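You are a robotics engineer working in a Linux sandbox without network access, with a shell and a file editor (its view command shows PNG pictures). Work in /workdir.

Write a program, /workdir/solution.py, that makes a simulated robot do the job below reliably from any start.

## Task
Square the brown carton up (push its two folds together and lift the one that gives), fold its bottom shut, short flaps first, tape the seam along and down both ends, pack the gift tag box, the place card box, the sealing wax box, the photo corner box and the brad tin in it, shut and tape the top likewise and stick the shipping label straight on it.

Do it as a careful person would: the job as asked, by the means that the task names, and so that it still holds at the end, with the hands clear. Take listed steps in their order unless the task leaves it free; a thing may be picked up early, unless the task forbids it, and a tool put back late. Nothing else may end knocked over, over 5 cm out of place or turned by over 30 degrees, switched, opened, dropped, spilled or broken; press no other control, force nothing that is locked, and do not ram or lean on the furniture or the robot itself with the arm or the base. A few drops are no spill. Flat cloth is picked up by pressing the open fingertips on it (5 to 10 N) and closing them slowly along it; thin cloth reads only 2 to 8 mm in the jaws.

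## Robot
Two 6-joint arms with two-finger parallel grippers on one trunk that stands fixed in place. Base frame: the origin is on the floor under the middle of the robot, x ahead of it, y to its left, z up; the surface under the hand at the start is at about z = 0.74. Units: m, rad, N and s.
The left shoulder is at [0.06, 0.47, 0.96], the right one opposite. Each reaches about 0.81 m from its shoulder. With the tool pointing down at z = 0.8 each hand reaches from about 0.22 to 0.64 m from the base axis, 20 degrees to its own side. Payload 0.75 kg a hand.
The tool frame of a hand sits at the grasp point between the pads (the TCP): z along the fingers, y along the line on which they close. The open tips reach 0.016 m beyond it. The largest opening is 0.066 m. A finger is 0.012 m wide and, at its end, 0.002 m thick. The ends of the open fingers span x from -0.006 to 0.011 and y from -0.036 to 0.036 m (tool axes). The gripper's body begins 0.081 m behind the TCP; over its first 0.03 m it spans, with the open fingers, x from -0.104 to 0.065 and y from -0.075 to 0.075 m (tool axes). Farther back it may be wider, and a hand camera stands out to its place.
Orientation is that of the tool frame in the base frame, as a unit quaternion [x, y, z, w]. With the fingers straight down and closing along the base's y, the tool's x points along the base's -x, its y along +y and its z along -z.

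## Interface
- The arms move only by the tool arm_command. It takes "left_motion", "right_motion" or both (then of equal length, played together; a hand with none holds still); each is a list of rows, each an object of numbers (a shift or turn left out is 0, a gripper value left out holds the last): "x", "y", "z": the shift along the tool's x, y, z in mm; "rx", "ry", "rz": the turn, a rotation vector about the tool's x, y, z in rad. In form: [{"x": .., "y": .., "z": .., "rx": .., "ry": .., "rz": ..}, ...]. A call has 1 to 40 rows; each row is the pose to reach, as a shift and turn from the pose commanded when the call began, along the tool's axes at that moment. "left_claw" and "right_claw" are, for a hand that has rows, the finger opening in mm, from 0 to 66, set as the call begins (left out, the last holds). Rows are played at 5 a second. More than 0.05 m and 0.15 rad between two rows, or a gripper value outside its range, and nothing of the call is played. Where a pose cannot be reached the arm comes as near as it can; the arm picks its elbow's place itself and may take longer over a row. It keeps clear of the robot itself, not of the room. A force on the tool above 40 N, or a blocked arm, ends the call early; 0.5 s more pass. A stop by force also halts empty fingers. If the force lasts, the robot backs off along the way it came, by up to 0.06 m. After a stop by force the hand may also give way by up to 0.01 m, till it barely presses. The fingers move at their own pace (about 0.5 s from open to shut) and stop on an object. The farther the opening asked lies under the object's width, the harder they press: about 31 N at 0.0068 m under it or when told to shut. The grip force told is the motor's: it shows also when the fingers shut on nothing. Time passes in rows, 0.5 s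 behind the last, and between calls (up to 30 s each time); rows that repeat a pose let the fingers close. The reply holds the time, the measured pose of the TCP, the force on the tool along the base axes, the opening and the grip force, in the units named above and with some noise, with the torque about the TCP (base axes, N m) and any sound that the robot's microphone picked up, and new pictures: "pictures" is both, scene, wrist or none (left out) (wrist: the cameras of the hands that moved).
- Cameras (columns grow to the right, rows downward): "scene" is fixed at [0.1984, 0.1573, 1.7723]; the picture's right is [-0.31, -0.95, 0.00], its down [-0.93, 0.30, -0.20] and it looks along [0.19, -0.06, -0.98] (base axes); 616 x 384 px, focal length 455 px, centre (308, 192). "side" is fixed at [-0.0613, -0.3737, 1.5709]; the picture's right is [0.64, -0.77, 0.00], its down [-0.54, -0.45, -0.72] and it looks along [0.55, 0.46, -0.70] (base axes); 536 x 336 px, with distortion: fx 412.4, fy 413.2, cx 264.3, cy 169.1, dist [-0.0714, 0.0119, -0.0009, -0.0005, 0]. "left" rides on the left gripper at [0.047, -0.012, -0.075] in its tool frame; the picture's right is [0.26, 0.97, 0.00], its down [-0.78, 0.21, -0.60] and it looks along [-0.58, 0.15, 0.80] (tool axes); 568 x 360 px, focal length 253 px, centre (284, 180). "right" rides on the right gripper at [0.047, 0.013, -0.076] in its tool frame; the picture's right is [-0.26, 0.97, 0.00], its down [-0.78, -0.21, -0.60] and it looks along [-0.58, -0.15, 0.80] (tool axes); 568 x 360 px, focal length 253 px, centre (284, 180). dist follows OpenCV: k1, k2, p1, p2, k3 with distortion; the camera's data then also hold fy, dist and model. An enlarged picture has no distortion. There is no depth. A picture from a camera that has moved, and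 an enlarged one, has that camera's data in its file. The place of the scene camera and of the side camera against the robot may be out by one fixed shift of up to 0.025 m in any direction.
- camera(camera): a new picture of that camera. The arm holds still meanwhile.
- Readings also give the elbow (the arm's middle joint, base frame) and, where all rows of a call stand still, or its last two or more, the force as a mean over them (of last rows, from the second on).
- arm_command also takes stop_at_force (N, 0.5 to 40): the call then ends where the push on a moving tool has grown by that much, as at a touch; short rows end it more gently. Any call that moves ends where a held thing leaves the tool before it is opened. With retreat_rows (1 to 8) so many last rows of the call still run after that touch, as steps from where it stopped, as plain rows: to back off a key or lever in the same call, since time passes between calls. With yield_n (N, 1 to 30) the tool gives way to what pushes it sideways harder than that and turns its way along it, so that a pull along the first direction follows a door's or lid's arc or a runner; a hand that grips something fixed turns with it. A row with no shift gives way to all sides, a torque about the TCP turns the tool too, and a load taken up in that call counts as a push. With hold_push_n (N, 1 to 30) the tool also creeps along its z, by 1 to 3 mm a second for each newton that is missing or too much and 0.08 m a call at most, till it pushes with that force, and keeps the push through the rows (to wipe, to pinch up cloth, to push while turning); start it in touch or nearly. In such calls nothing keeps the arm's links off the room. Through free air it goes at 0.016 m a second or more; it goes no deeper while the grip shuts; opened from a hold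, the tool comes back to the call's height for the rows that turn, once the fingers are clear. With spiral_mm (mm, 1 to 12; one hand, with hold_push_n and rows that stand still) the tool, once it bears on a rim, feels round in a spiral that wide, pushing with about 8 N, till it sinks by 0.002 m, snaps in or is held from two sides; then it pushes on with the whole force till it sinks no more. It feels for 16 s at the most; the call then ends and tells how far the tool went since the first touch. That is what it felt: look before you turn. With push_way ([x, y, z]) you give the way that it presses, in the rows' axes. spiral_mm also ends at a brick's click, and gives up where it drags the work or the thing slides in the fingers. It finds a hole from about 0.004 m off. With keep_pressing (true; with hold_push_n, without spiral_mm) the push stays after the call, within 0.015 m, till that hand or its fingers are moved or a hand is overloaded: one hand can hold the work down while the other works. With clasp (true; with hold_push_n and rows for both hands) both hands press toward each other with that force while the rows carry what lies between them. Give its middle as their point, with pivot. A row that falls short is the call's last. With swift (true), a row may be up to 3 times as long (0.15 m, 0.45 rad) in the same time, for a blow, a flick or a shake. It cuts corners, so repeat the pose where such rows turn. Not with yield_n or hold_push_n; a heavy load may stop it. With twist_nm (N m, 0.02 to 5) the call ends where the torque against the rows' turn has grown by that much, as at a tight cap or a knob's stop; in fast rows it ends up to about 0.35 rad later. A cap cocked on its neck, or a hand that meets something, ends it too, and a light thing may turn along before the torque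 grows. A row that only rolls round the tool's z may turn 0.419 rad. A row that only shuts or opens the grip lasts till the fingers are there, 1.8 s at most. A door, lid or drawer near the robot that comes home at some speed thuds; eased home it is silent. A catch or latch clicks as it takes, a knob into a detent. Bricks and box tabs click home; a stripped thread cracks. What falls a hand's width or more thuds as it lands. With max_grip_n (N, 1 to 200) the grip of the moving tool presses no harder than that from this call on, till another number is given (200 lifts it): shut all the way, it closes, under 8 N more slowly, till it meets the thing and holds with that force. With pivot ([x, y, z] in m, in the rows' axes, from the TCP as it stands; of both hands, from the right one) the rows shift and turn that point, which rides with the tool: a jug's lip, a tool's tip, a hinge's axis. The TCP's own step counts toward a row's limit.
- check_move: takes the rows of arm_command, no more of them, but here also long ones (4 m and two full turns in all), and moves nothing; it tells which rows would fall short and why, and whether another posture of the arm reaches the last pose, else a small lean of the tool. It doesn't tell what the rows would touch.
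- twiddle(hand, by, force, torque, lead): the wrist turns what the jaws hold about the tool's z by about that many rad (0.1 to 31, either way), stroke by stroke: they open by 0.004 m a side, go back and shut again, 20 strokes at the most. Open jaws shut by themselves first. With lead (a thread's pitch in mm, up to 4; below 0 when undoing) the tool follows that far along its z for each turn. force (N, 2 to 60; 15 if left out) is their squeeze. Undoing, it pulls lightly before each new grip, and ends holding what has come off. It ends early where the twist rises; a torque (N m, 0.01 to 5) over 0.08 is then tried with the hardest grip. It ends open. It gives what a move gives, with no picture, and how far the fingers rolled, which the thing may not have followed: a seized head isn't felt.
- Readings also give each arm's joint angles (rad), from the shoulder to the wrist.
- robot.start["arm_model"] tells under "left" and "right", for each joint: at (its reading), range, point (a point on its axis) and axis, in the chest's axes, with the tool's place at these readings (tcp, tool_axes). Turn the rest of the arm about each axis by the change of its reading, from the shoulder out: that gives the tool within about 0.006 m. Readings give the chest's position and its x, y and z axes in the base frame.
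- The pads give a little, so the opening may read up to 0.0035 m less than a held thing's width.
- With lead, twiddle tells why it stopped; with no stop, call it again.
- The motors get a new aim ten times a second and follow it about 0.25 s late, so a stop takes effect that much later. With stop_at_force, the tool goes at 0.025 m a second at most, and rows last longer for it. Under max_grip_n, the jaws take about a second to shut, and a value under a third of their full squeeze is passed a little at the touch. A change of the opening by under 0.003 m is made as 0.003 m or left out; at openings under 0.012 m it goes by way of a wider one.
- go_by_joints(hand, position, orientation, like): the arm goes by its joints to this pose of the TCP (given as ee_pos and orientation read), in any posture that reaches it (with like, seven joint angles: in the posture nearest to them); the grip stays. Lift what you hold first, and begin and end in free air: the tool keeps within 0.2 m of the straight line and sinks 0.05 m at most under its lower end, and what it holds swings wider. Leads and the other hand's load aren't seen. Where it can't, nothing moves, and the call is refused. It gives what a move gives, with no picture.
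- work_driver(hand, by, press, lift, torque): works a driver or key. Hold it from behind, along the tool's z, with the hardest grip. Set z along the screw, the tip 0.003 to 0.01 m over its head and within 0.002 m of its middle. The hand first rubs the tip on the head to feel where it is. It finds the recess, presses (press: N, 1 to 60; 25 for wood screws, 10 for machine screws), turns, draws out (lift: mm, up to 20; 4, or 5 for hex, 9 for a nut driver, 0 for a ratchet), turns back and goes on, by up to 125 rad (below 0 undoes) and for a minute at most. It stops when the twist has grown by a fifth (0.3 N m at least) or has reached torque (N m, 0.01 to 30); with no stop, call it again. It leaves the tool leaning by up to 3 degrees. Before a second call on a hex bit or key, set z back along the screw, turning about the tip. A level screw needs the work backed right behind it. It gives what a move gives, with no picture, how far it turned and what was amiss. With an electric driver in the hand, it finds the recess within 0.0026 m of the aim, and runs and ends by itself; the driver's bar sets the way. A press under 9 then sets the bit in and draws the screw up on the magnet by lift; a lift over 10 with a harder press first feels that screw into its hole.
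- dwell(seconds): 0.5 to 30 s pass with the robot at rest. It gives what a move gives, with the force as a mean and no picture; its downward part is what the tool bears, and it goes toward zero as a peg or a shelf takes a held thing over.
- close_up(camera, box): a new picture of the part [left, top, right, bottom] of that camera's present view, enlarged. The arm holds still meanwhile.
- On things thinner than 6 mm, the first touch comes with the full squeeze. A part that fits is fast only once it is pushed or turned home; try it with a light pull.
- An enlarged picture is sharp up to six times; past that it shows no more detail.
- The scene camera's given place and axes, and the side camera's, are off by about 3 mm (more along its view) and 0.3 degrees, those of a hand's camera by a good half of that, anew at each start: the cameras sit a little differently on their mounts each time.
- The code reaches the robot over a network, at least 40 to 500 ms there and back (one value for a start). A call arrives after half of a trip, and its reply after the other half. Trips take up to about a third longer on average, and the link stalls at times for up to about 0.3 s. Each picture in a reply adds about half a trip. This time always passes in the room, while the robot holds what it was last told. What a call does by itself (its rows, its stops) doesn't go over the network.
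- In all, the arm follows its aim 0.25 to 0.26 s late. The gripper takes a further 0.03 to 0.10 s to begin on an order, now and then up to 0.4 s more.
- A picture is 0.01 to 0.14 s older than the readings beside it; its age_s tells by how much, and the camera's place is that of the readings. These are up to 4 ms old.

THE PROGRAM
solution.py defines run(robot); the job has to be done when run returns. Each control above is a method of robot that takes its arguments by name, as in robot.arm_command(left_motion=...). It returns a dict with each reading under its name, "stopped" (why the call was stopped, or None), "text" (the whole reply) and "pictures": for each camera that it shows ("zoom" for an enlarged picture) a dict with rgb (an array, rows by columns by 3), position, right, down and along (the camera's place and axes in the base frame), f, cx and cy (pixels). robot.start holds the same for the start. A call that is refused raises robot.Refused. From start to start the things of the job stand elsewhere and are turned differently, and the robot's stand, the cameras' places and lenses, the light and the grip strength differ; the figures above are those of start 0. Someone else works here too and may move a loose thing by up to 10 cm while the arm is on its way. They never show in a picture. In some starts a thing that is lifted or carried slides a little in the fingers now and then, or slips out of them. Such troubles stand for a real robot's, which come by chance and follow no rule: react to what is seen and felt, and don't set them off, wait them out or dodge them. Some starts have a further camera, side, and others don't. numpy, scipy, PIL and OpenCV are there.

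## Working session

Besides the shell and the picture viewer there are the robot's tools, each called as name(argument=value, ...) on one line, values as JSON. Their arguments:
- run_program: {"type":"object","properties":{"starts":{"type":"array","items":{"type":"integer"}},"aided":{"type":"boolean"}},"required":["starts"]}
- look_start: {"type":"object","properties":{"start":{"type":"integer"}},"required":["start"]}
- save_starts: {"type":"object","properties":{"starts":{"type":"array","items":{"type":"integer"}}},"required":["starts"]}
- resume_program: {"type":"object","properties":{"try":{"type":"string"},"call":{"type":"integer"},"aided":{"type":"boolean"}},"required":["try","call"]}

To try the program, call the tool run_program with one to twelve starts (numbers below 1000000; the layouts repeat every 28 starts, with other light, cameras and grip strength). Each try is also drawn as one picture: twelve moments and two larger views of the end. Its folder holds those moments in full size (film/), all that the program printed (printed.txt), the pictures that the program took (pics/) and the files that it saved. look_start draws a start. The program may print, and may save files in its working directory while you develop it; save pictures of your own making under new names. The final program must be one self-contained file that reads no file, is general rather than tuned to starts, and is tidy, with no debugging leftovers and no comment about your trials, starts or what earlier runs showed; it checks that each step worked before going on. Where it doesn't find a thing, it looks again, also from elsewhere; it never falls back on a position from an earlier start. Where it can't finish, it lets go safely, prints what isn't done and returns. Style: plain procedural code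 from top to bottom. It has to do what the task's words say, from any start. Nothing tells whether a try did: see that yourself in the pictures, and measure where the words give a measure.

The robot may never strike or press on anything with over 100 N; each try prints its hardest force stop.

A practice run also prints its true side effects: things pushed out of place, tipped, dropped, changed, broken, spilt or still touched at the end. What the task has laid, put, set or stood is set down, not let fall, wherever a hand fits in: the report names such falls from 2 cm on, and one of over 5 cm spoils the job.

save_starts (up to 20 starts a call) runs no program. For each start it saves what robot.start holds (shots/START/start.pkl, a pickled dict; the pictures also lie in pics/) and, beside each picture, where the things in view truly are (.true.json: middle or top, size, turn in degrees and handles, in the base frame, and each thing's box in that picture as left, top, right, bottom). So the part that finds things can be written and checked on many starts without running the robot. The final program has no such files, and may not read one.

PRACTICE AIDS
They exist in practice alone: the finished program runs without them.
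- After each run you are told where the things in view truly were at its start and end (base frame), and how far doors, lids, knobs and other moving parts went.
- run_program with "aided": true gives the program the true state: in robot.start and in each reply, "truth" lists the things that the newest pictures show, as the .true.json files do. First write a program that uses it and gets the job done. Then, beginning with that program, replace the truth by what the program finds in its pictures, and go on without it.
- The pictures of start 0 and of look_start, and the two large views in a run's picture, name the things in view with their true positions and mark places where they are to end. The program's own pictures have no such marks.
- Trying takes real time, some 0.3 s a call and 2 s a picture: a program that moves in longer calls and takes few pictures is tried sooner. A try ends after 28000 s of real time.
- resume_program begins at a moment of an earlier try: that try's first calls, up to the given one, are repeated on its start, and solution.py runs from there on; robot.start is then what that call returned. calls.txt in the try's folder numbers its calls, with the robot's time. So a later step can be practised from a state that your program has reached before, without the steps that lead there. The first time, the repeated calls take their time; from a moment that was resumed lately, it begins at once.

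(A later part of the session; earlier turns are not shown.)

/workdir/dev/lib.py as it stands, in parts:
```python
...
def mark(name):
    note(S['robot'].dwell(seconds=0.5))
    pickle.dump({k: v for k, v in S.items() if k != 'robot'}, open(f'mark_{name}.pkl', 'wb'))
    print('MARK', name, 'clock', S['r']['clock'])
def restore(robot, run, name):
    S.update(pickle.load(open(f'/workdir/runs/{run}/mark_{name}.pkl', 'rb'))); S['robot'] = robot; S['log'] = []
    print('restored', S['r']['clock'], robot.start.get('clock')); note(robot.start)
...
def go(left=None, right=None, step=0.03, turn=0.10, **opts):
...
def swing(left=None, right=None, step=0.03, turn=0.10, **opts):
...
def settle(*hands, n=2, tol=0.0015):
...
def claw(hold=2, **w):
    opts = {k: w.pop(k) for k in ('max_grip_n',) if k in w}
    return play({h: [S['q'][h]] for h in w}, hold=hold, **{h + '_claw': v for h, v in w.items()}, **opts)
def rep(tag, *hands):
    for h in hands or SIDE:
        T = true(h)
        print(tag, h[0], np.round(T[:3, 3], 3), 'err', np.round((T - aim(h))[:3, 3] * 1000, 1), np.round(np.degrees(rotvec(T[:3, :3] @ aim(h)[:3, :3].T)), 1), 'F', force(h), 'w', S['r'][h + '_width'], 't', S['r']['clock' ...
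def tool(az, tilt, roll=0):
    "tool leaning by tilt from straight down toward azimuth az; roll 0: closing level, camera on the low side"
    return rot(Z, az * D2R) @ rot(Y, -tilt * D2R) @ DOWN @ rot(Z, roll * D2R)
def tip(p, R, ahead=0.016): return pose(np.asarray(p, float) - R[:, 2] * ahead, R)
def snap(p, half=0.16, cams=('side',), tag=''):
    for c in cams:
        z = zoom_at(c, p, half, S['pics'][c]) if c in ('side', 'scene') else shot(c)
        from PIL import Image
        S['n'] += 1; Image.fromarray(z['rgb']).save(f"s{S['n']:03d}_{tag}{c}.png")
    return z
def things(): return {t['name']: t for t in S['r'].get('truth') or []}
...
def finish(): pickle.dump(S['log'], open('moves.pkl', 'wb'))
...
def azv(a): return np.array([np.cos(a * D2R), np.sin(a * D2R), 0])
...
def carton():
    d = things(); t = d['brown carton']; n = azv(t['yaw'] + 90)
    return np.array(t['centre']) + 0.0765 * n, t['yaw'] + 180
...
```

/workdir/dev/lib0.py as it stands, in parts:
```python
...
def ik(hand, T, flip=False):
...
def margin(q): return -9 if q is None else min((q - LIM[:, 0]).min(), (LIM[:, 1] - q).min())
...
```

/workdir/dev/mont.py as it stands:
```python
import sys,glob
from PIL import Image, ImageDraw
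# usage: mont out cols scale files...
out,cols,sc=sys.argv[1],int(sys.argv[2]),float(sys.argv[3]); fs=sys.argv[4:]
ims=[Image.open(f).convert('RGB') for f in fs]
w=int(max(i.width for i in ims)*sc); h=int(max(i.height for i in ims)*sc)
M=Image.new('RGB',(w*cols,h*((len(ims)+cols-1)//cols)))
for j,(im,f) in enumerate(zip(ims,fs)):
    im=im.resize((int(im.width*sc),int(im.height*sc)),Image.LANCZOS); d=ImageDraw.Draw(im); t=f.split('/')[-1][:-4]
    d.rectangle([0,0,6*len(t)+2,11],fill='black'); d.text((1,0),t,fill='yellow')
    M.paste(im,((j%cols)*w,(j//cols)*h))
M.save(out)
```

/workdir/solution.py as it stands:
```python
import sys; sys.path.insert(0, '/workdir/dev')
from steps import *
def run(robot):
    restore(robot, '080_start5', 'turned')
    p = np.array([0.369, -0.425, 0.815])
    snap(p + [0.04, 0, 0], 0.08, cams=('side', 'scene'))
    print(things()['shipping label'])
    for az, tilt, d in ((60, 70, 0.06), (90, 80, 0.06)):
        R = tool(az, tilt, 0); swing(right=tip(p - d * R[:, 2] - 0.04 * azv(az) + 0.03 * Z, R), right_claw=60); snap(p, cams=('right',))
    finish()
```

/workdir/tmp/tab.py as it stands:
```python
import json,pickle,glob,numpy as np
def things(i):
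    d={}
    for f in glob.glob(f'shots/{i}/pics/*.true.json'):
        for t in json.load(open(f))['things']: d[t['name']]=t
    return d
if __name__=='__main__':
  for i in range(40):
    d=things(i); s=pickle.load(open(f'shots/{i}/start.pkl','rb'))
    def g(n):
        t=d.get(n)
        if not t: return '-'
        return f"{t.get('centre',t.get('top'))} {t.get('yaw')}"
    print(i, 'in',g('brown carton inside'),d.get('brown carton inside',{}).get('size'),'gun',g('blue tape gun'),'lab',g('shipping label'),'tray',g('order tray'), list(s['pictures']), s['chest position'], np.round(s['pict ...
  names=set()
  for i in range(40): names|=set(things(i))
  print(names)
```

```bash
cd /workdir && for r in 068 071 074 078 080 081 082; do echo "=== $r"; cat runs/${r}_start5/solution.py; done; cat dev/grid.py dev/e2.py tmp/t2.py
```

```text
=== 068
import sys; sys.path.insert(0, '/workdir/dev')
from steps import *
def run(robot):
    restore(robot, '036_start5', 'yawed'); sync()
    c, th = carton(); c[2] = 0.913
    reyaw(c, th, np.array([0.38, -0.035, 0.913]), 139); snap(c, 0.2); print('reyaw', c, th, carton())
    c, th = carton(); c[2] = 0.913
    longflaps(c, th)
    swing(left=pose([0.35, 0.3, 1.05], DOWN), right=pose([0.33, -0.3, 1.0], DOWN))
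    snap([0.45, -0.1, 0.85], 0.3); g = things()['blue tape gun']; print('long', carton())
    mark('long')
    c, th = carton(); c[2] = 0.9135
    swing(left=hold(c, th, 0.04, 0.09), left_claw=66); go(left=hold(c, th, 0.04, 0.04)); push('left', [0, 0, -1]); go(left=hold(c, th, 0.04, 0.002), step=0.01); push('left', [0, 0, -10]); go(left=hold(c, th, 0.04, 0.002), hold=2)
    pickgun(g, th, 0)
    c, th = carton(); c[2] = 0.9135; a = azv(th); c -= 0.003 * a; cam = c - 0.12 * a - 0.02 * Z
    G = lambda s, z, lean: gun_pose(c + s * a + z * Z, th, lean)
    swap(-1); print(joints('right'))
    swing(right=taping_q(G(-0.18, 0.02, -15))); print(S['q']['right']); L = -58
    go(right=G(-0.15, -0.03, L)); gunlook('near', c, th, cam, update=True); flaps()
    go(right=G(-0.145, -0.075, L)); go(right=G(-0.135, -0.062, L), step=0.005); gunlook('near', c, th, cam); print(S['lag']['right'], loads('right', S['q']['right']))
    mark('held')
    for i, f in enumerate((3, 4, 5, 5, 5, 5)):
        push('right', f * a, roller()); go(right=G(-0.126, -0.058 + 0.01 * i, L), step=0.004); gunlook(f, c, th, cam, 0.08)
    mark('wall')
    finish()
=== 071
import sys; sys.path.insert(0, '/workdir/dev')
from steps import *
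def run(robot):
    restore(robot, '068_start5', 'wall')
    c, th = carton(); c[2] = 0.9135; a = azv(th); c -= 0.003 * a; cam = c - 0.10 * a - 0.01 * Z
    G = lambda s, z, lean: gun_pose(c + s * a + z * Z, th, lean)
    push('right', 4 * a, roller())
    go(right=G(-0.126, 0.035, -58), step=0.005)
    push('right', 0 * a, roller()); go(right=G(-0.11, 0.035, 5), step=0.01); gunlook('air', c, th, cam, 0.09, update=True)
    go(right=G(-0.11, 0.0125, 5), step=0.005)
    push('right', -6 * Z, roller()); go(right=[G(-0.105, 0.0125, 5), G(-0.03, 0.0125, 5)], step=0.008); gunlook('top', c, th, cam, 0.12)
    push('left', 0 * Z); go(left=[hold(c, th, 0.04, 0.02), hold(c, th, 0.06, 0.1)]); swing(left=pose([0.35, 0.35, 1.05], DOWN))
    mark('free')
    go(right=G(0.06, 0.0125, 10), step=0.008); gunlook('end', c, th, c, 0.17, update=True)
    mark('end')
    push('right', -2 * Z, roller()); go(right=G(0.10, 0.0125, 50), step=0.008); gunlook('lean', c, th, c + 0.1 * a, 0.12, cams=('side', 'scene'))
    push('right', 0 * Z, roller())
    for s, z in ((0.126, 0.0), (0.122, -0.015), (0.118, -0.03), (0.114, -0.05)):
        go(right=G(s, z, 58), step=0.004); gunlook((s, z), c, th, c + 0.1 * a, 0.12, cams=('side', 'scene'))
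    mark('far')
    finish()
=== 074
import sys; sys.path.insert(0, '/workdir/dev')
from steps import *
def run(robot):
    restore(robot, '071_start5', 'end')
    c, th = carton(); c[2] = 0.9135; a = azv(th); n = azv(th - 90); c -= 0.003 * a; cam = c + 0.10 * a - 0.01 * Z
    G = lambda s, z, lean: gun_pose(c + s * a + z * Z, th, lean)
    push('right', -5 * Z, roller()); go(right=G(0.095, 0.0125, 20), step=0.008)
    H = lambda z: tip(c - 0.03 * a + 0.05 * n + z * Z, tool(-85, 45, 0))
    swing(left=shift(H(0.05), 0.04 * n), left_claw=0); go(left=H(0.02)); push('left', [0, 0, -1]); go(left=H(0.003), step=0.01); push('left', [0, 0, -12]); go(left=H(0.003), hold=2); rep('hold', 'left')
    gunlook('held', c, th, c, 0.2, cams=('side', 'scene'))
    mark('held2')
    go(right=G(0.112, 0.0125, 25), step=0.004)
    push('right', 0 * Z, roller()); go(right=[G(0.13, 0.012, 35), G(0.133, -0.003, 58)], step=0.005); gunlook('round', c, th, cam, 0.08, cams=('scene',))
    go(right=G(0.126, -0.003, 62), step=0.003)
    for f, z in ((2, -0.004), (4, -0.01), (4.5, -0.03), (4.5, -0.055)):
        push('right', -f * a, roller()); go(right=G(0.126, z, 62), step=0.004); gunlook((f, z), c, th, cam, 0.08, cams=('scene',))
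    mark('far')
    push('right', 0 * a, roller()); go(right=G(0.135, -0.055, 55), step=0.004)
    for s, z, l in ((0.14, -0.06, 40), (0.15, -0.065, 25), (0.17, -0.07, 10), (0.2, 0.0, 10), (0.15, 0.09, 10), (0.02, 0.09, 0)):
        go(right=G(s, z, l), step=0.008); gunlook((s, z, l), c, th, cam, 0.1, cams=('scene',))
    finish()
=== 078
import sys; sys.path.insert(0, '/workdir/dev')
from steps import *
def run(robot):
    restore(robot, '074_start5', 'held2')
    c, th = carton(); c[2] = 0.9135; a = azv(th); n = azv(th - 90); c -= 0.003 * a; cam = c + 0.11 * a - 0.02 * Z
    G = lambda s, z, lean: gun_pose(c + s * a + z * Z, th, lean)
    go(right=G(0.112, 0.0125, 25), step=0.004); L = 64
    push('right', 0 * Z, roller()); go(right=[G(0.13, 0.012, 35), G(0.133, 0.0, L), G(0.128, 0.0, L)], step=0.005)
    push('right', -3 * a, roller())
    go(right=[G(0.126, 0.0, L)] + [G(0.126 - 0.03 * t, -0.014 * t, L) for t in np.linspace(0.1, 1, 8)], step=0.01)
    gunlook('down', c, th, cam, 0.08, cams=('scene',)); print(S['gun'][:3, 3], gun_in_hand())
    push('right', 0 * a, roller()); go(right=G(0.14, -0.045, 50), step=0.006)
    go(right=[G(*v) for v in ((0.15, -0.05, 25), (0.17, -0.05, 10), (0.2, 0.0, 10), (0.15, 0.09, 10), (0.02, 0.09, 0))], step=0.012)
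    gunlook('end', c, th, cam, 0.06, cams=('scene',))
    finish()
=== 080
import sys; sys.path.insert(0, '/workdir/dev')
from steps import *
def run(robot):
    restore(robot, '076_start5', 'taped')
    c, th = carton(); c[2] = 0.9135
    push('left', 0 * Z); go(left=[shift(aim('left'), [0, 0, 0.02]), shift(aim('left'), [0, 0.05, 0.08])], step=0.015); swing(left=pose([0.35, 0.3, 1.05], DOWN))
    putgun({'yaw': 0, 'handles': [[0.352, -0.282, 0.769]]}, th); snap([0.45, -0.15, 0.8], 0.25); print(things().get('blue tape gun'))
    mark('back')
    twotip(c, th, np.array([0.39, 0.03, 0.9135]), 95, 0.88); snap(c, 0.22); c, th = carton(); print(c, th)
    mark('turned')
    flip(np.r_[c[:2], 0.864] - 0.03 * azv(th - 90), th, np.array([0.45, 0.04, 0.8165 + 0.03]), 90, 0.915); hinges()
    mark('f2')
    finish()
=== 081
import sys; sys.path.insert(0, '/workdir/dev')
from steps import *
def run(robot):
    restore(robot, '080_start5', 'f2')
    flip(np.array([0.461 - 0.033, 0.041, 0.851]), 91, np.array([0.46, 0.09, 0.824]), 90, 0.90); hinges()
    swing(right=pose([0.3, -0.35, 1.05], DOWN), left=pose([0.3, 0.55, 1.05], DOWN)); snap([0.45, 0.2, 0.8], 0.25, cams=('scene',))
    for n, t in things().items():
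        if 'flap' not in n and 'wall' not in n: print(n, t['centre'] if 'centre' in t else t.get('top'), t.get('yaw'), t.get('size'))
    mark('up')
    finish()
=== 082
import sys; sys.path.insert(0, '/workdir/dev')
from steps import *
def run(robot):
    restore(robot, '081_start5', 'up')
    c, th = np.array([0.4345, 0.089, 0.835]), 89; T0 = things()
    import steps
    steps.body_of = lambda n: (np.array(T0[n]['centre']), T0[n]['yaw'], T0[n]['size'])
    def tell(): 
        d = things(); print({n.split()[0]: (np.round((np.array(t['centre']) - [c[0], c[1], 0]) * 1000).tolist(), t['yaw'], t['tilt']) for n, t in d.items() if n.endswith(('box', 'tin')) and t['centre'][1] < 0.22}, d['brown carton']['centre'], d['brown carton']['yaw'])
    for name, L, W, base, off, tilt, fall in (('place card box', -0.031, 0.010, 0.748, 0.027, 18, 0.012), ('gift tag box', 0.030, 0.012, 0.748, 0.025, 18, 0.012), ('sealing wax box', 0, 0.003, 0.776, 0.028, 10, 0.006),
                                              ('photo corner box', 0, -0.022, 0.80, 0.02, 0, 0.005), ('brad tin', 0, 0.035, 0.80, 0.0, 0, 0.005)):
        packone(name, c, th, L, W, base, off, tilt, fall); swing(left=pose([0.33, 0.45, 1.0], DOWN)); snap(c, 0.13, cams=('scene',)); tell()
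    mark('packed')
    def ends(y, z, w=0.066):
        a = azv(th); n = azv(th - 90)
        return {h: tip(c + s * a * (y + w / 2) + 0.02 * n + Z * z, tool(th - 90, 10, 0)) for h, s in SIDE.items()}
    swing(**ends(0.16, 0.11), left_claw=66, right_claw=66)
    go(**ends(0.135, 0.045))
    pair(ends, [(0.11 - 0.042 * np.sin(b * D2R) + 0.008 * np.cos(b * D2R), 0.042 * np.cos(b * D2R) + 0.004) for b in range(0, 131, 10)], step=0.008)
    go(**ends(0.108 - 0.033, -0.025)); settle('left', 'right')
    claw(left=14, right=14); claw(left=8, right=8); snap(c, 0.17); flaps('8', 'top')
    claw(left=66, right=66); go(**ends(0.108 - 0.033, 0.11)); swing(right=pose([0.3, -0.35, 1.05], DOWN), left=pose([0.33, 0.45, 1.0], DOWN)); snap(c, 0.13, cams=('scene',)); flaps('rel', 'top'); tell()
    mark('creased')
    finish()
from vis import *
from scipy.optimize import least_squares, minimize
from scipy import ndimage as ndi
TABLE=0.7405
def mat_mask(pic):
    c=cv2.GaussianBlur(pic['rgb'].astype(np.float32),(0,0),1.5)
    m=(c[...,1]>c[...,0]*1.12)&(c[...,1]>c[...,2]*1.1)&(c[...,1]>25)
    m=ndi.binary_closing(m,iterations=2); return ndi.binary_erosion(m,iterations=3)
def ridge(pic,s=1.0):
    g=np.log(pic['rgb'].astype(np.float32).sum(2)+10)
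    gx=ndi.gaussian_filter(g,s,order=(0,1)); gy=ndi.gaussian_filter(g,s,order=(1,0))
    xx=ndi.gaussian_filter(g,s,order=(0,2)); yy=ndi.gaussian_filter(g,s,order=(2,0)); xy=ndi.gaussian_filter(g,s,order=(1,1))
    lam=(xx+yy)/2-np.sqrt((xx-yy)**2/4+xy**2); a=0.5*np.arctan2(2*xy,xx-yy)+np.pi/2
    nx,ny=np.cos(a),np.sin(a); t=-(gx*nx+gy*ny)/np.minimum(lam,-1e-6)
    m=mat_mask(pic)&(np.abs(t)<0.6)&(lam<-0.004)
    v,u=np.nonzero(m); w=-lam[m]
    return np.c_[u+t[m]*nx[m],v+t[m]*ny[m]],np.c_[-ny[m],nx[m]],w
def campose(pic): return pose(pic['position'],frame(pic['along'],pic['right']))
def with_pose(pic,C): return dict(pic,position=C[:3,3],right=C[:3,0],down=C[:3,1],along=C[:3,2])
def fit_grid(pic,yaw,org=None,span=7,off=0.0):
    u,t,w=ridge(pic)
    if len(w)<200: return None
    u=u+off
    keep=w>np.percentile(w,60); u,t,w=u[keep],t[keep],w[keep]
    C0=pose([0,0,-TABLE],rot(Z,-yaw))@campose(pic)
    d=np.c_[(u-[pic['cx'],pic['cy']])/pic['f'],np.ones(len(u))]; dt=np.c_[t/pic['f'],np.zeros(len(u))]
    def hit(R,p,d):
        D=d@R.T; return p[:2]-D[:,:2]*p[2]/np.minimum(D[:,2:],-0.05)
    P=hit(C0[:3,:3],C0[:3,3],d); e=hit(C0[:3,:3],C0[:3,3],d+dt)-P; e/=np.linalg.norm(e,axis=1)[:,None]
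    k=(np.abs(e[:,0])>np.abs(e[:,1])).astype(int); ok=np.abs(e).max(1)>0.95
    d,k,w=d[ok],k[ok],w[ok]; i=np.arange(len(k)); w=np.minimum(w,np.percentile(w,80))
    def ph(x):
        R=rot(x[:3],1)@C0[:3,:3]; p=C0[:3,3]+[0,0,x[3]]
        z=w*np.exp(2j*np.pi*hit(R,p,d)[i,k]/0.05); return np.array([z[k==0].sum(),z[k==1].sum()])/w.sum()
    rng=np.random.default_rng(0); s=np.radians(span)
    c=rng.uniform(-1,1,(600,4))*[s,s,s,0.025]; sc=[np.abs(ph(x)).sum() for x in c]
    best=min((minimize(lambda x:-np.abs(ph(x*[1,1,1,.3])).sum(),c[j]/[1,1,1,.3],method='Nelder-Mead',options=dict(xatol=1e-3,fatol=1e-3,initial_simplex=c[j]/[1,1,1,.3]+np.r_[np.zeros((1,4)),np.eye(4)*0.02])) for j in np.argsort(sc)[-4:]),key=lambda r:r.fun)
    x=best.x*[1,1,1,.3]; a=np.angle(ph(x))/2/np.pi*0.05
    x=np.r_[x[:3],-a,x[3]]
    def res(x):
        R=rot(x[:3],1)@C0[:3,:3]; p=C0[:3,3]+x[3:]; P=hit(R,p,d); r=(P[i,k]+0.025)%0.05-0.025
        return r/np.sqrt(((P-p[:2])**2).sum(1)+p[2]**2)*pic['f']
    r=least_squares(res,x,loss='cauchy',f_scale=0.5,x_scale=[1,1,1,.3,.3,.3]); x=r.x
    inl=np.abs(res(x))<1
    cov=np.linalg.pinv(r.jac.T@r.jac)*0.25*10
    if org is not None: x[3:5]=(x[3:5]+org+0.025)%0.05-0.025
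    C=pose(C0[:3,3]+x[3:],rot(x[:3],1)@C0[:3,:3])
    return inv(pose([0,0,-TABLE],rot(Z,-yaw)))@C, x, inl.mean(), inl.sum(), np.sqrt(np.diag(cov))
def run(robot):
    begin(robot)
    rng = np.random.default_rng(1)
    park = {'left': pose([0.25, 0.6, 1.1], DOWN), 'right': pose([0.25, -0.55, 1.1], DOWN)}
    for h in SIDE: jump(h, park[h])
    log = [('scene', None, shot('scene'))]
    for h in ('right', 'left'):
        Ts = []
        while len(Ts) < 22:
            p = np.array([rng.uniform(0.28, 0.5), SIDE[h] * rng.uniform(-0.05, 0.3), rng.uniform(0.88, 1.05)])
            d = p - [0.06, 0.47 * SIDE[h], 0.96]; az = np.arctan2(d[1], d[0]) + rng.uniform(-1.0, 1.0)
            tilt = rng.uniform(0, 1.5)
            R = rot(Z, az) @ rot(Y, -tilt) @ DOWN @ rot(Z, rng.uniform(-2.9, 2.9))
            T = pose(p, R); q = ik(h, T)
            if margin(q) < 0.1 or q[2] < 0.4: continue
            C = T @ CAM[h]
            ax = C[:3, :3] @ unit([0, -0.3, 1])
            if ax[2] > -0.5: continue
            g = C[:3, 3] + ax * (0.74 - C[2, 3]) / ax[2]
            if not (0.3 < g[0] < 0.62 and -0.25 < g[1] < 0.22): continue
            Ts.append((q[5], T))
        for _, T in sorted(Ts, key=lambda a: a[0]):
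            try: jump(h, T)
            except robot.Refused as e: print(e); continue
            p = shot(h); log.append((h, dict(S['r'], pictures=None, cmd=T), p))
        jump(h, park[h])
    pickle.dump(log, open('log.pkl', 'wb'))
import sys; sys.path.insert(0,'/workdir/dev')
from grid import *
def grav(h,q):
    def U(q):
        T=fk(h,q); A=rot(Z,-SIDE[h]*q[0]); e=0.3058*np.sin(1.3748-q[1]); w=e+0.3*np.sin(np.pi/2-q[1]-q[2])
        return 9.8*(0.8*e*0.65+1.0*(e+w)/2+1.0*(w+0.09*T[2,2]-0.01*T[2,0]))
    return -np.array([(U(q+1e-4*v)-U(q-1e-4*v))/2e-4 for v in np.eye(6)])
for run in ('005_start5','005_start13'):
    out=[o for o in pickle.load(open(f'tmp/{run}.fit','rb'))]
    out=[o for o in out if o[5]>0.42 and np.degrees(o[6][:3]).max()<0.2]
    G=[grav(o[0],o[1]) for o in out]
    for mode in (0,1,2):
        def res(x):
            R=[]
            for (h,q,T,Tt,p,inl,sd,cmd),g in zip(out,G):
                j=0 if h=='right' else 6
                dq=x[j:j+6]+(np.array([0,x[15],x[16],x[17],x[17],0])*g if mode else 0)
                M=fk(h,q+dq)
                if mode==2: M=M@pose(x[18+j:21+j],rot(x[21+j:24+j],1))
                d=(Tt-M)[:3,3]-x[12:15]; d[:2]=(d[:2]+0.025)%0.05-0.025
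                R.append(np.r_[d*1000,np.degrees(rotvec(Tt[:3,:3]@M[:3,:3].T))*4])
            return np.r_[np.ravel(R),x[18:]*200,x[15:18]]
        r=least_squares(res,np.zeros(30),loss='cauchy',f_scale=1.5,x_scale=0.01); x=r.x
        R=res(x)[:-15].reshape(-1,6)
        print(run,mode,len(out),'dq R',np.round(np.degrees(x[:6]),1),'L',np.round(np.degrees(x[6:12]),1),'org',np.round(x[12:15]*1000,1),'k deg/Nm',np.round(np.degrees(x[15:18]),2))
        if mode==2: print('  mount',np.round(x[18:]*1000,1))
        print('  med abs',np.round(np.median(np.abs(R),0)/[1,1,1,4,4,4],2),'p90',np.round(np.percentile(np.abs(R),90,0)/[1,1,1,4,4,4],2))
    if run=='005_start5':
      for o,rr in zip(out,R): print('    ',o[0][0],np.round(o[1],1),np.round(rr/[1,1,1,4,4,4],1),'read-cmd',np.round(np.degrees(o[1]-ik(o[0],o[7])),1))
```

View /workdir/start0/pics/000_scene.png

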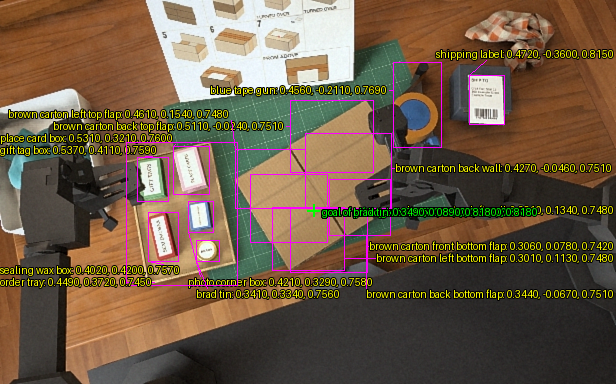

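```bash
cd /workdir && ls runs/083_start5 && cat runs/083_start5/printed.txt | cut -c1-400 && python3 dev/mont.py tmp/m.png 2 1 runs/083_start5/s*.png && cat tmp/tab2.py && python3 tmp/tab2.py
```

```text
calls.txt
film
film.png
moves.pkl
pics
printed.txt
s042_side.png
s043_scene.png
s044_right.png
s045_right.png
solution.py
restored 372.9 372.9
{'name': 'shipping label', 'centre': [0.414, -0.425, 0.815], 'size': [0.076, 0.114, 0.0], 'yaw': -90.0, 'tilt': 0, 'foot_top_z': [0.814, 0.816]}
import sys; sys.path.insert(0,'tmp')
from tab import *
for i in range(30):
    d=things(i); s=pickle.load(open(f'shots/{i}/start.pkl','rb'))
    def g(n):
        t=d.get(n)
        if not t: return '      -       '
        c=t.get('centre',t.get('top')); return '%3d %4d %4d'%(c[0]*1000,c[1]*1000,t.get('yaw',0))
    sc=s['pictures']['scene']
    print('%2d'%i,'| in',g('brown carton inside'),'| gun',g('blue tape gun'),'| lab',g('shipping label'),'| tray',g('order tray'),'| sheet',g('carton leaflet'),'| cam',np.round(sc['position'],2),int(sc['f']),'S' if 'side' in s['pictures'] else '', s['chest position'][2])
print([ (n,t.get('size')) for i in range(40) for n,t in things(i).items() if n in('carton leaflet','label feeder')][:3])
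 0 | in 349   89  -76 | gun 456 -211   -1 | lab 472 -360 -111 | tray 449  372  -94 | sheet       -        | cam [0.2  0.16 1.77] 454 S 0.9599
 1 | in 377   23  -77 | gun       -        | lab 352 -470  -78 | tray 434  286  -89 | sheet       -        | cam [0.22 0.06 1.77] 399 S 0.9601
 2 | in 371  145  -96 | gun       -        | lab 409 -375 -106 | tray       -        | sheet       -        | cam [0.01 0.16 2.08] 527 S 0.96
 3 | in 343  118  -77 | gun       -        | lab 397 -362  -98 | tray 436  390  -89 | sheet       -        | cam [0.   0.13 2.09] 527 S 0.9599
 4 | in 406   57  -87 | gun       -        | lab 345 -457  -67 | tray 435  345  -90 | sheet       -        | cam [0.21 0.11 1.79] 399 S 0.96
 5 | in 388   90  -90 | gun 446 -265    0 | lab 414 -425  -90 | tray 435  345  -90 | sheet       -        | cam [-0.02  0.11  2.08] 527 S 0.9598
 6 | in 387    5  -76 | gun       -        | lab 439 -502  -94 | tray 493  280  -90 | sheet       -        | cam [ 0.34 -0.37  1.77] 308 S 0.96
 7 | in 381   52 -101 | gun       -        | lab 360 -463 -125 | tray 390  286  -90 | sheet       -        | cam [0.32 0.01 2.15] 467 S 0.96
 8 | in 438  190  -90 | gun 496 -164    0 | lab 464 -325  -90 | tray 485  445  -90 | sheet       -        | cam [ 0.2  -0.18  1.73] 356 S 0.9599
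 9 | in 408   27  -93 | gun       -        | lab 456 -488 -110 | tray 493  290  -89 | sheet       -        | cam [0.23 0.03 1.79] 463 S 0.9598
10 | in 452  114  -87 | gun       -        | lab 566 -380 -105 | tray 527  379  -87 | sheet       -        | cam [ 0.27 -0.04  1.79] 489 S 0.96
11 | in 388   90  -90 | gun       -        | lab 369 -461  -60 | tray       -        | sheet       -        | cam [0.26 0.21 1.8 ] 279 S 0.9599
12 | in 403   99 -105 | gun       -        | lab 341 -435 -102 | tray 434  327  -90 | sheet       -        | cam [0.24 0.01 1.79] 483 S 0.9601
13 | in 438   90  -90 | gun       -        | lab 464 -425  -90 | tray 485  345  -90 | sheet       -        | cam [ 0.19 -0.04  1.77] 508 S 0.96
14 | in 424  157  -83 | gun 418 -193   -6 | lab 448 -367 -113 | tray 435  395  -90 | sheet       -        | cam [0.16 0.27 1.74] 410 S 0.9598
15 | in 394  148  -90 | gun 413 -232    2 | lab 365 -387  -82 | tray 432  388  -91 | sheet       -        | cam [0.16 0.14 1.79] 477 S 0.9599
16 | in 431  160 -109 | gun 408 -209    6 | lab 396 -366  -87 | tray 431  389  -88 | sheet       -        | cam [0.22 0.04 1.78] 527 S 0.96
17 | in 451   74 -121 | gun 520 -252   15 | lab 474 -436  -90 | tray 482  334  -88 | sheet       -        | cam [ 0.57 -0.    1.8 ] 389 S 0.96
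18 | in 380   85 -113 | gun       -        | lab 390 -417 -109 | tray 430  331   88 | sheet       -        | cam [0.18 0.1  1.77] 361 S 0.9603
19 | in 453  -33  -82 | gun       -        | lab 486 -547  -97 | tray 535  245  -90 | sheet       -        | cam [0.32 0.07 1.8 ] 459 S 0.9599
20 | in 438   51 -101 | gun 487 -289   -2 | lab 511 -458  -91 | tray       -        | sheet       -        | cam [0.2  0.16 1.97] 521 S 0.96
21 | in 394  172  -69 | gun 519 -157    3 | lab 509 -352  -73 | tray 471  432  -87 | sheet       -        | cam [0.18 0.1  1.78] 464 S 0.96
22 | in 387   94  -93 | gun 415 -242    0 | lab 399 -458  -75 | tray 435  345  -90 | sheet       -        | cam [ 0.11 -0.17  2.14] 527 S 0.9602
23 | in 364   79  -82 | gun       -        | lab 357 -417  -86 | tray 435  345  -90 | sheet       -        | cam [0.17 0.04 1.78] 485 S 0.9599
24 | in 422  115  -91 | gun       -        | lab 437 -438  -72 | tray 480  343  -90 | sheet       -        | cam [ 0.25 -0.09  1.79] 485 S 0.96
25 | in 417  -29  -81 | gun       -        | lab 525 -532 -116 | tray 485  245  -90 | sheet       -        | cam [ 0.31 -0.42  1.76] 332 S 0.96
26 | in 362  122  -71 | gun 414 -199  -12 | lab 483 -405  -55 | tray 443  390  -91 | sheet       -        | cam [0.19 0.09 1.82] 451 S 0.96
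27 | in 434   26  -91 | gun       -        | lab 493 -509  -73 | tray 482  288  -93 | sheet       -        | cam [ 0.62 -0.04  1.83] 437 S 0.9599
28 | in 349   89  -76 | gun       -        | lab 472 -360 -111 | tray 449  372  -94 | sheet       -        | cam [0.25 0.14 1.79] 434 S 0.96
29 | in 377   23  -77 | gun       -        | lab 352 -470  -78 | tray       -        | sheet       -        | cam [0.04 0.13 2.08] 527 S 0.9598
[]
```

View /workdir/tmp/m.png

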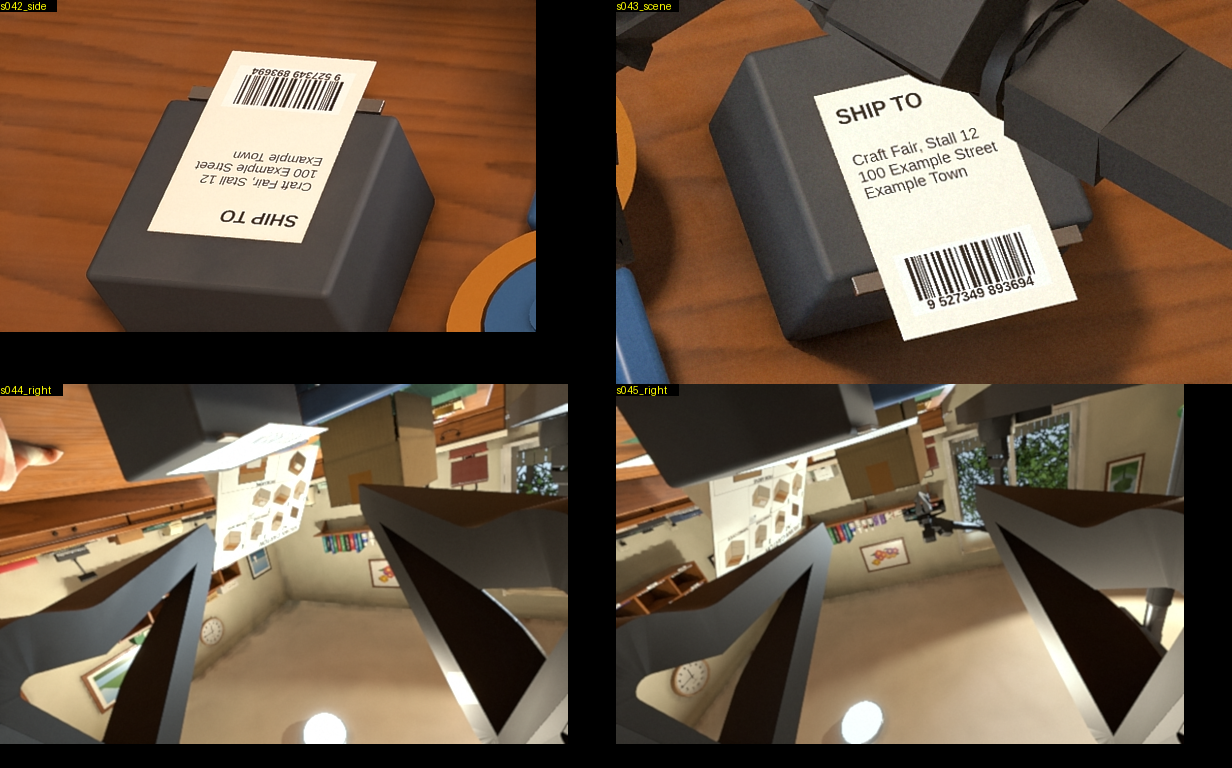

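```bash
cd /workdir && cat > tmp/l1.py <<'E'
import sys; sys.path.insert(0,'/workdir/dev'); sys.path.insert(0,'tmp')
from tab import things as th
from lib import *
for i in range(28):
    t=th(i)['shipping label']; c=np.array(t['centre']); d=t['yaw']+90
    out=[]
    for rel in (-60,-30,0,30,45,60,70):
        p=c-0.046*azv(d)+0.022*np.sign(rel)*azv(d-90)
        best=''
        for roll in (90,-90):
            T=tip(p,tool(d+rel,72,roll))
            qs=[q for q in (ik('right',T),ik('right',T,True)) if q is not None and margin(q)>0.05]
            w=T[:3,3]-0.1998*T[:3,2]
            if qs and (w[0]>0.23 or False): best+='%d'%len(qs)
            elif qs: best+='p'
            else: best+='-'
        out.append(best)
    print(i,np.round(c[:2],2),d,out)
E
python3 tmp/l1.py; ls tmp | head -80; ls runs | head -8
```

```text
0 [ 0.47 -0.36] -21.0 ['22', '22', '22', 'pp', '22', '22', '22']
1 [ 0.35 -0.47] 12.0 ['pp', 'pp', 'pp', 'pp', 'pp', '22', '22']
2 [ 0.41 -0.38] -16.0 ['22', 'pp', 'pp', 'pp', 'pp', 'pp', '22']
3 [ 0.4  -0.36] -8.0 ['22', 'pp', 'pp', 'pp', 'pp', 'pp', '22']
4 [ 0.34 -0.46] 23.0 ['pp', 'pp', 'pp', 'pp', '22', '22', '22']
5 [ 0.41 -0.42] 0.0 ['22', 'pp', 'pp', 'pp', 'pp', '22', '22']
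6 [ 0.44 -0.5 ] -4.0 ['22', 'pp', 'pp', 'pp', '22', '22', '22']
7 [ 0.36 -0.46] -35.0 ['22', '22', 'pp', 'pp', 'pp', 'pp', 'pp']
8 [ 0.46 -0.32] 0.0 ['22', '22', 'pp', '22', '22', '22', '22']
9 [ 0.46 -0.49] -20.0 ['22', '22', 'pp', 'pp', 'pp', '22', '22']
10 [ 0.57 -0.38] -15.0 ['22', '22', '22', '22', '22', '22', '22']
11 [ 0.37 -0.46] 30.0 ['pp', '--', 'pp', '22', '22', '22', '22']
12 [ 0.34 -0.44] -12.0 ['22', 'pp', 'pp', 'pp', 'pp', 'pp', 'pp']
13 [ 0.46 -0.42] 0.0 ['22', '22', 'pp', '22', '22', '22', '22']
14 [ 0.45 -0.37] -23.0 ['22', '22', 'pp', 'pp', 'pp', '22', '22']
15 [ 0.36 -0.39] 8.0 ['pp', 'pp', 'pp', 'pp', 'pp', '22', '22']
16 [ 0.4  -0.37] 3.0 ['22', 'pp', 'pp', 'pp', 'pp', '22', '22']
17 [ 0.47 -0.44] 0.0 ['22', '22', 'pp', '22', '22', '22', '22']
18 [ 0.39 -0.42] -19.0 ['22', 'pp', 'pp', '--', 'pp', 'pp', 'pp']
19 [ 0.49 -0.55] -7.0 ['22', '22', '11', '22', '22', '22', '22']
20 [ 0.51 -0.46] -1.0 ['22', '22', '11', '22', '22', '22', '22']
21 [ 0.51 -0.35] 17.0 ['22', '22', '11', '22', '22', '22', '22']
22 [ 0.4  -0.46] 15.0 ['pp', 'pp', 'pp', 'pp', '22', '22', '22']
23 [ 0.36 -0.42] 4.0 ['pp', 'pp', 'pp', 'pp', 'pp', 'pp', '22']
24 [ 0.44 -0.44] 18.0 ['22', 'pp', 'pp', '22', '22', '22', '22']
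25 [ 0.52 -0.53] -26.0 ['22', '22', '22', '22', '22', '22', '22']
26 [ 0.48 -0.4 ] 35.0 ['22', 'pp', '22', '22', '22', '22', '22']
27 [ 0.49 -0.51] 17.0 ['22', '22', '22', '22', '22', '22', '22']
005_start13.fit
005_start5.fit
a.png
b.png
f1.py
f2.py
f3.py
f4.py
g1.py
hull.pkl
l1.py
m.png
m0.png
m12.png
m18.png
m6.png
t1.py
t2.py
t3.py
t4.py
t5.py
t6.py
t7.py
t8.py
tab.py
tab2.py
z0.png
z5.png
003_start5
004_start5
005_start13
005_start5
006_start5
007_start5
008_start5
009_start5
```

```bash
cd /workdir && cat > solution.py <<'E'
import sys; sys.path.insert(0, '/workdir/dev')
from steps import *
def run(robot):
    restore(robot, '080_start5', 'turned')
    c = np.array([0.414, -0.425, 0.815]); d = 0
    p = c - 0.048 * azv(d) + 0.022 * azv(d - 90)
    R = tool(d + 65, 70, 90); back = -azv(d + 65)
    def look(tag):
        snap(c, 0.09, cams=('side', 'scene')); t = things().get('shipping label'); print(tag, t and {k: v for k, v in t.items() if k not in ('name', 'box', 'size')}); rep(tag, 'right')
    swing(right=tip(p + 0.05 * back + 0.1 * Z, R), right_claw=20); print(S['q']['right'])
    go(right=tip(p + 0.04 * back, R), step=0.02); settle('right'); go(right=tip(p, R), step=0.008); settle('right'); look('in')
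    mark('in')
    claw(right=0, hold=3); look('shut')
    go(right=tip(p + 0.02 * Z, R), step=0.005); look('up20')
    go(right=tip(p + 0.06 * Z + 0.02 * azv(d), R), step=0.005); look('up60')
    go(right=tip(p + 0.12 * Z + 0.02 * azv(d), R), step=0.008); look('up120')
    mark('lifted')
    finish()
E
```

```text
(no output)
```

resume_program(try="080_start5", call=186, aided=true)

```text
start 5: the program ran to its end; ended at 402 s after 23 calls; force stops 0; side effects: ship label is still touched; picture: runs/084_start5/film.png
truly, at the start (base frame, m): brown carton middle [0.43, 0.09, 0.742], turned -90.0 degrees; gift tag box middle [0.52, 0.39, 0.759], turned -93.0 degrees; brown carton inside top [0.388, 0.09, 0.818], turned -90.0 degrees; place card box middle [0.52, 0.3, 0.76], turned -87.0 degrees; sealing wax box middle [0.385, 0.39, 0.757], turned -87.0 degrees; photo corner box middle [0.41, 0.3, 0.758], turned -93.0 degrees; brad tin middle [0.33, 0.3, 0.756], turned -90.0 degrees; shipping label middle [0.414, -0.425, 0.815], turned -90.0 degrees; brown carton back bottom flap middle [0.344, -0.06, 0.751], turned to 0.0 degrees (shut 90.0, open 0.0); brown carton back wall middle [0.43, -0.06, 0.751], turned to 178.0 degrees (shut 90.0, open 0.0); order tray middle [0.435, 0.345, 0.745], turned -90.0 degrees; brown carton front bottom flap middle [0.344, 0.09, 0.742], turned to 0.0 degrees (shut 90.0, open 0.0); brown carton back top flap middle [0.517, -0.06, 0.751], turned to 0.0 degrees (shut 90.0, open 0.0); brown carton left bottom flap middle [0.348, 0.125, 0.748], turned to 0.0 degrees (shut 90.0, open 0.0); brown carton left wall middle [0.43, 0.125, 0.748], turned to 2.0 degrees (shut 90.0, open 0.0); blue tape gun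 middle [0.446, -0.265, 0.769], turned 0.0 degrees
truly, at the end (base frame, m): brown carton middle [0.355, 0.025, 0.864], turned -82.0 degrees; gift tag box middle [0.52, 0.39, 0.759], turned -93.0 degrees; brown carton inside top [0.431, 0.036, 0.906], turned -82.0 degrees; place card box middle [0.52, 0.3, 0.76], turned -87.0 degrees; sealing wax box middle [0.385, 0.39, 0.757], turned -87.0 degrees; photo corner box middle [0.41, 0.3, 0.758], turned -93.0 degrees; brad tin middle [0.33, 0.3, 0.756], turned -90.0 degrees; shipping label middle [0.428, -0.431, 0.91], turned -86.0 degrees; brown carton left bottom flap middle [0.42, 0.106, 0.905], turned to 95.3 degrees (shut 90.0, open 0.0); brown carton left wall middle [0.416, 0.143, 0.864], turned to 87.5 degrees (shut 90.0, open 0.0); label feeder middle [0.44, -0.425, 0.777], turned -90.0 degrees; brown carton front bottom flap middle [0.393, 0.031, 0.912], turned to 90.3 degrees (shut 90.0, open 0.0); brown carton back bottom flap middle [0.47, 0.035, 0.912], turned to 90.3 degrees (shut 90.0, open 0.0); brown carton left top flap middle [0.416, 0.143, 0.782], turned to -0.0 degrees (shut 90.0, open 0.0); brown carton back wall middle [0.508, 0.04, 0.864], turned to 92.5 degrees (shut 90.0, open 0.0); brown carton right bottom flap middle [0.443, -0.04, 0.906], turned to 93.8 degrees (shut 90.0, open 0.0)
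truly, parts that move: brown carton back bottom flap turns from 90 (shut) to 0 (open) degrees: 0 at the start, 0 to 90.3 on the way, 90.3 at the end; brown carton back wall turns from 90 (shut) to 0 (open) degrees: 178 at the start, 92.5 to 178 on the way, 92.5 at the end; brown carton front bottom flap turns from 90 (shut) to 0 (open) degrees: 0 at the start, 0 to 90.3 on the way, 90.3 at the end; brown carton back top flap turns from 90 (shut) to 0 (open) degrees: 0 at the start, 0 to 0 on the way, 0 at the end; brown carton left bottom flap turns from 90 (shut) to 0 (open) degrees: 0 at the start, 0 to 95.3 on the way, 95.3 at the end; brown carton left wall turns from 90 (shut) to 0 (open) degrees: 2 at the start, 2 to 87.5 on the way, 87.5 at the end; brown carton right bottom flap turns from 90 (shut) to 0 (open) degrees: 93.8 at the start, 93.8 to 93.8 on the way, 93.8 at the end; brown carton right wall turns from 90 (shut) to 0 (open) degrees: 87.5 at the start, 87.5 to 87.5 on the way, 87.5 at the end
restored 372.9 372.9
[-0.8025  0.217   2.3467  1.0802  1.4679 -1.0324]
in {'centre': [0.414, -0.425, 0.815], 'yaw': -90.0, 'tilt': 0, 'foot_top_z': [0.814, 0.816]}
in r [ 0.36  -0.46   0.821] err [0.2 1.1 0.7] [0.1 0.3 0.3] F [-2.5  2.  -8.6] w 0.02 t 385.4
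MARK in clock 387.9
shut {'centre': [0.414, -0.425, 0.821], 'yaw': -90.0, 'tilt': 0, 'foot_top_z': [0.815, 0.828]}
shut r [ 0.361 -0.459  0.826] err [1.  1.2 5.6] [ 0.1 -0.9  0.9] F [-3.2  1.9 -0.5] w 0.0 t 389.5
up20 {'centre': [0.412, -0.424, 0.829], 'yaw': -89.0, 'tilt': 13, 'foot_top_z': [0.815, 0.843]}
up20 r [ 0.359 -0.458  0.841] err [-0.7  2.5  0.9] [-0.1 -0.1  0.5] F [ 4.6 -3.9 -9.6] w 0.0 t 392.4
up60 {'centre': [0.428, -0.432, 0.85], 'yaw': -86.0, 'tilt': 35, 'foot_top_z': [0.817, 0.883]}
up60 r [ 0.378 -0.459  0.881] err [-1.5  1.3  0.1] [0.1 0.2 0.4] F [-1.3 -0.2 -8. ] w 0.0 t 396.1
up120 {'centre': [0.428, -0.431, 0.909], 'yaw': -86.0, 'tilt': 35, 'foot_top_z': [0.877, 0.942]}
up120 r [ 0.378 -0.459  0.94 ] err [-1.6  2.1 -0.5] [0.1 0.1 0.4] F [ 0.1  1.4 -8.2] w 0.0 t 399.6
MARK lifted clock 402.1
```

```bash
cd /workdir && r=$(ls -d runs/* | tail -1) && python3 dev/mont.py tmp/m.png 4 0.62 $r/s*.png
```

```text
(no output)
```

View /workdir/tmp/m.png

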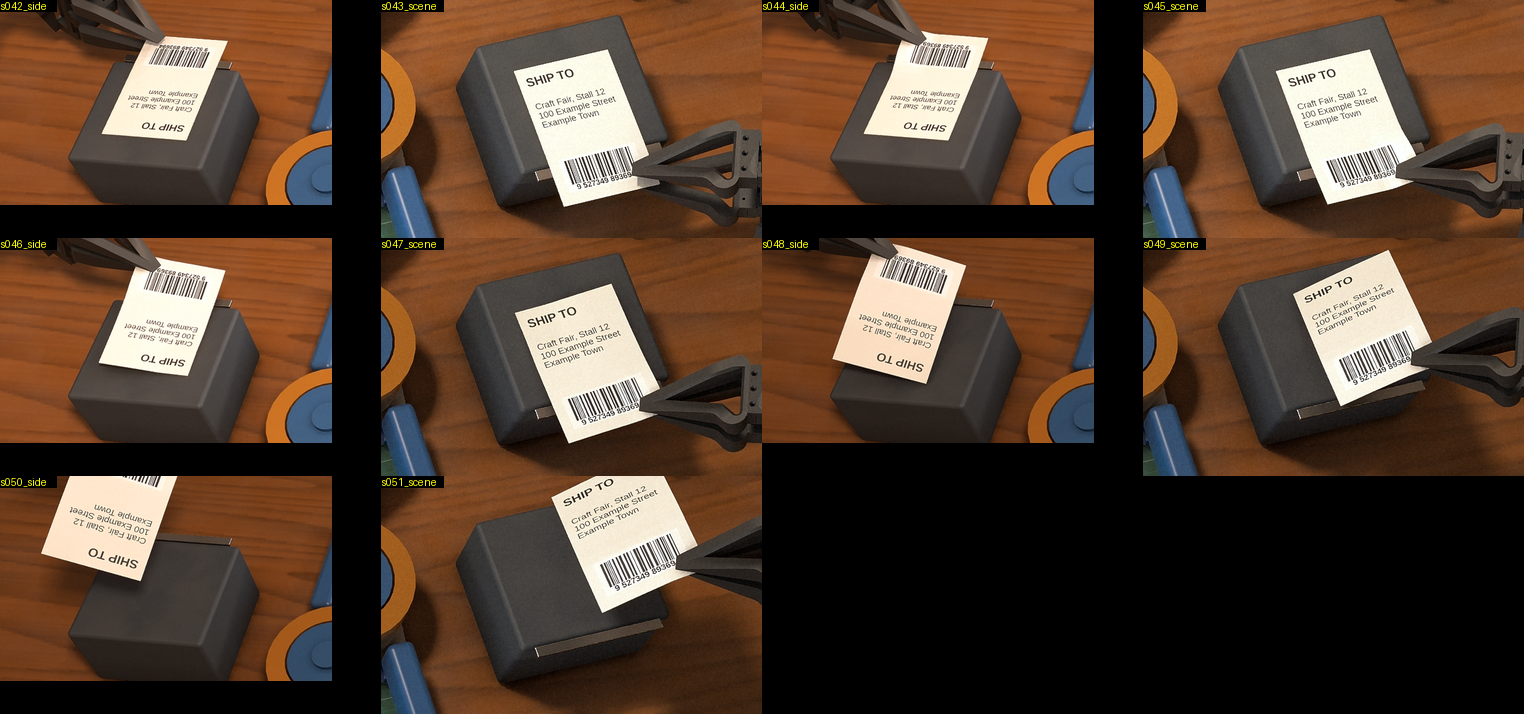

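```bash
cd /workdir && cat > solution.py <<'E'
import sys; sys.path.insert(0, '/workdir/dev')
from steps import *
def run(robot):
    restore(robot, '080_start5', 'back')
    snap([0.4, 0, 0.9], 0.2); cc, th = carton(); cc[2] = 0.9135; print(cc, th)
    c = np.array([0.414, -0.425, 0.815]); d = 0
    def G(c, d, tilt=70, roll=0, up=0, back=0): return tip(c - 0.048 * azv(d) + 0.022 * azv(d - 90) + up * Z - back * azv(d + 65), tool(d + 65, tilt, 90 + roll))
    def look(tag, c, half=0.12):
        snap(c, half, cams=('side', 'scene')); t = things().get('shipping label'); print(tag, t and {k: v for k, v in t.items() if k not in ('name', 'box', 'size')}, carton())
    swing(right=G(c, d, up=0.1, back=0.05), right_claw=20)
    go(right=G(c, d, back=0.04), step=0.02); go(right=G(c, d), step=0.008); settle('right')
    claw(right=0, hold=3); go(right=[G(c, d, up=0.02), G(c + 0.02 * azv(d), d, up=0.06), G(c + 0.02 * azv(d), d, up=0.2)], step=0.01)
    d1 = th - 180; c1 = cc + 0.015 * azv(d1 - 90)
    swing(right=G(c1, d1, 65, 0, 0.1)); look('over', c1 + 0.05 * Z)
    go(right=G(c1, d1, 65, -25, 0.1)); look('roll', c1 + 0.05 * Z)
    mark('over')
    finish()
E
```

```text
(no output)
```

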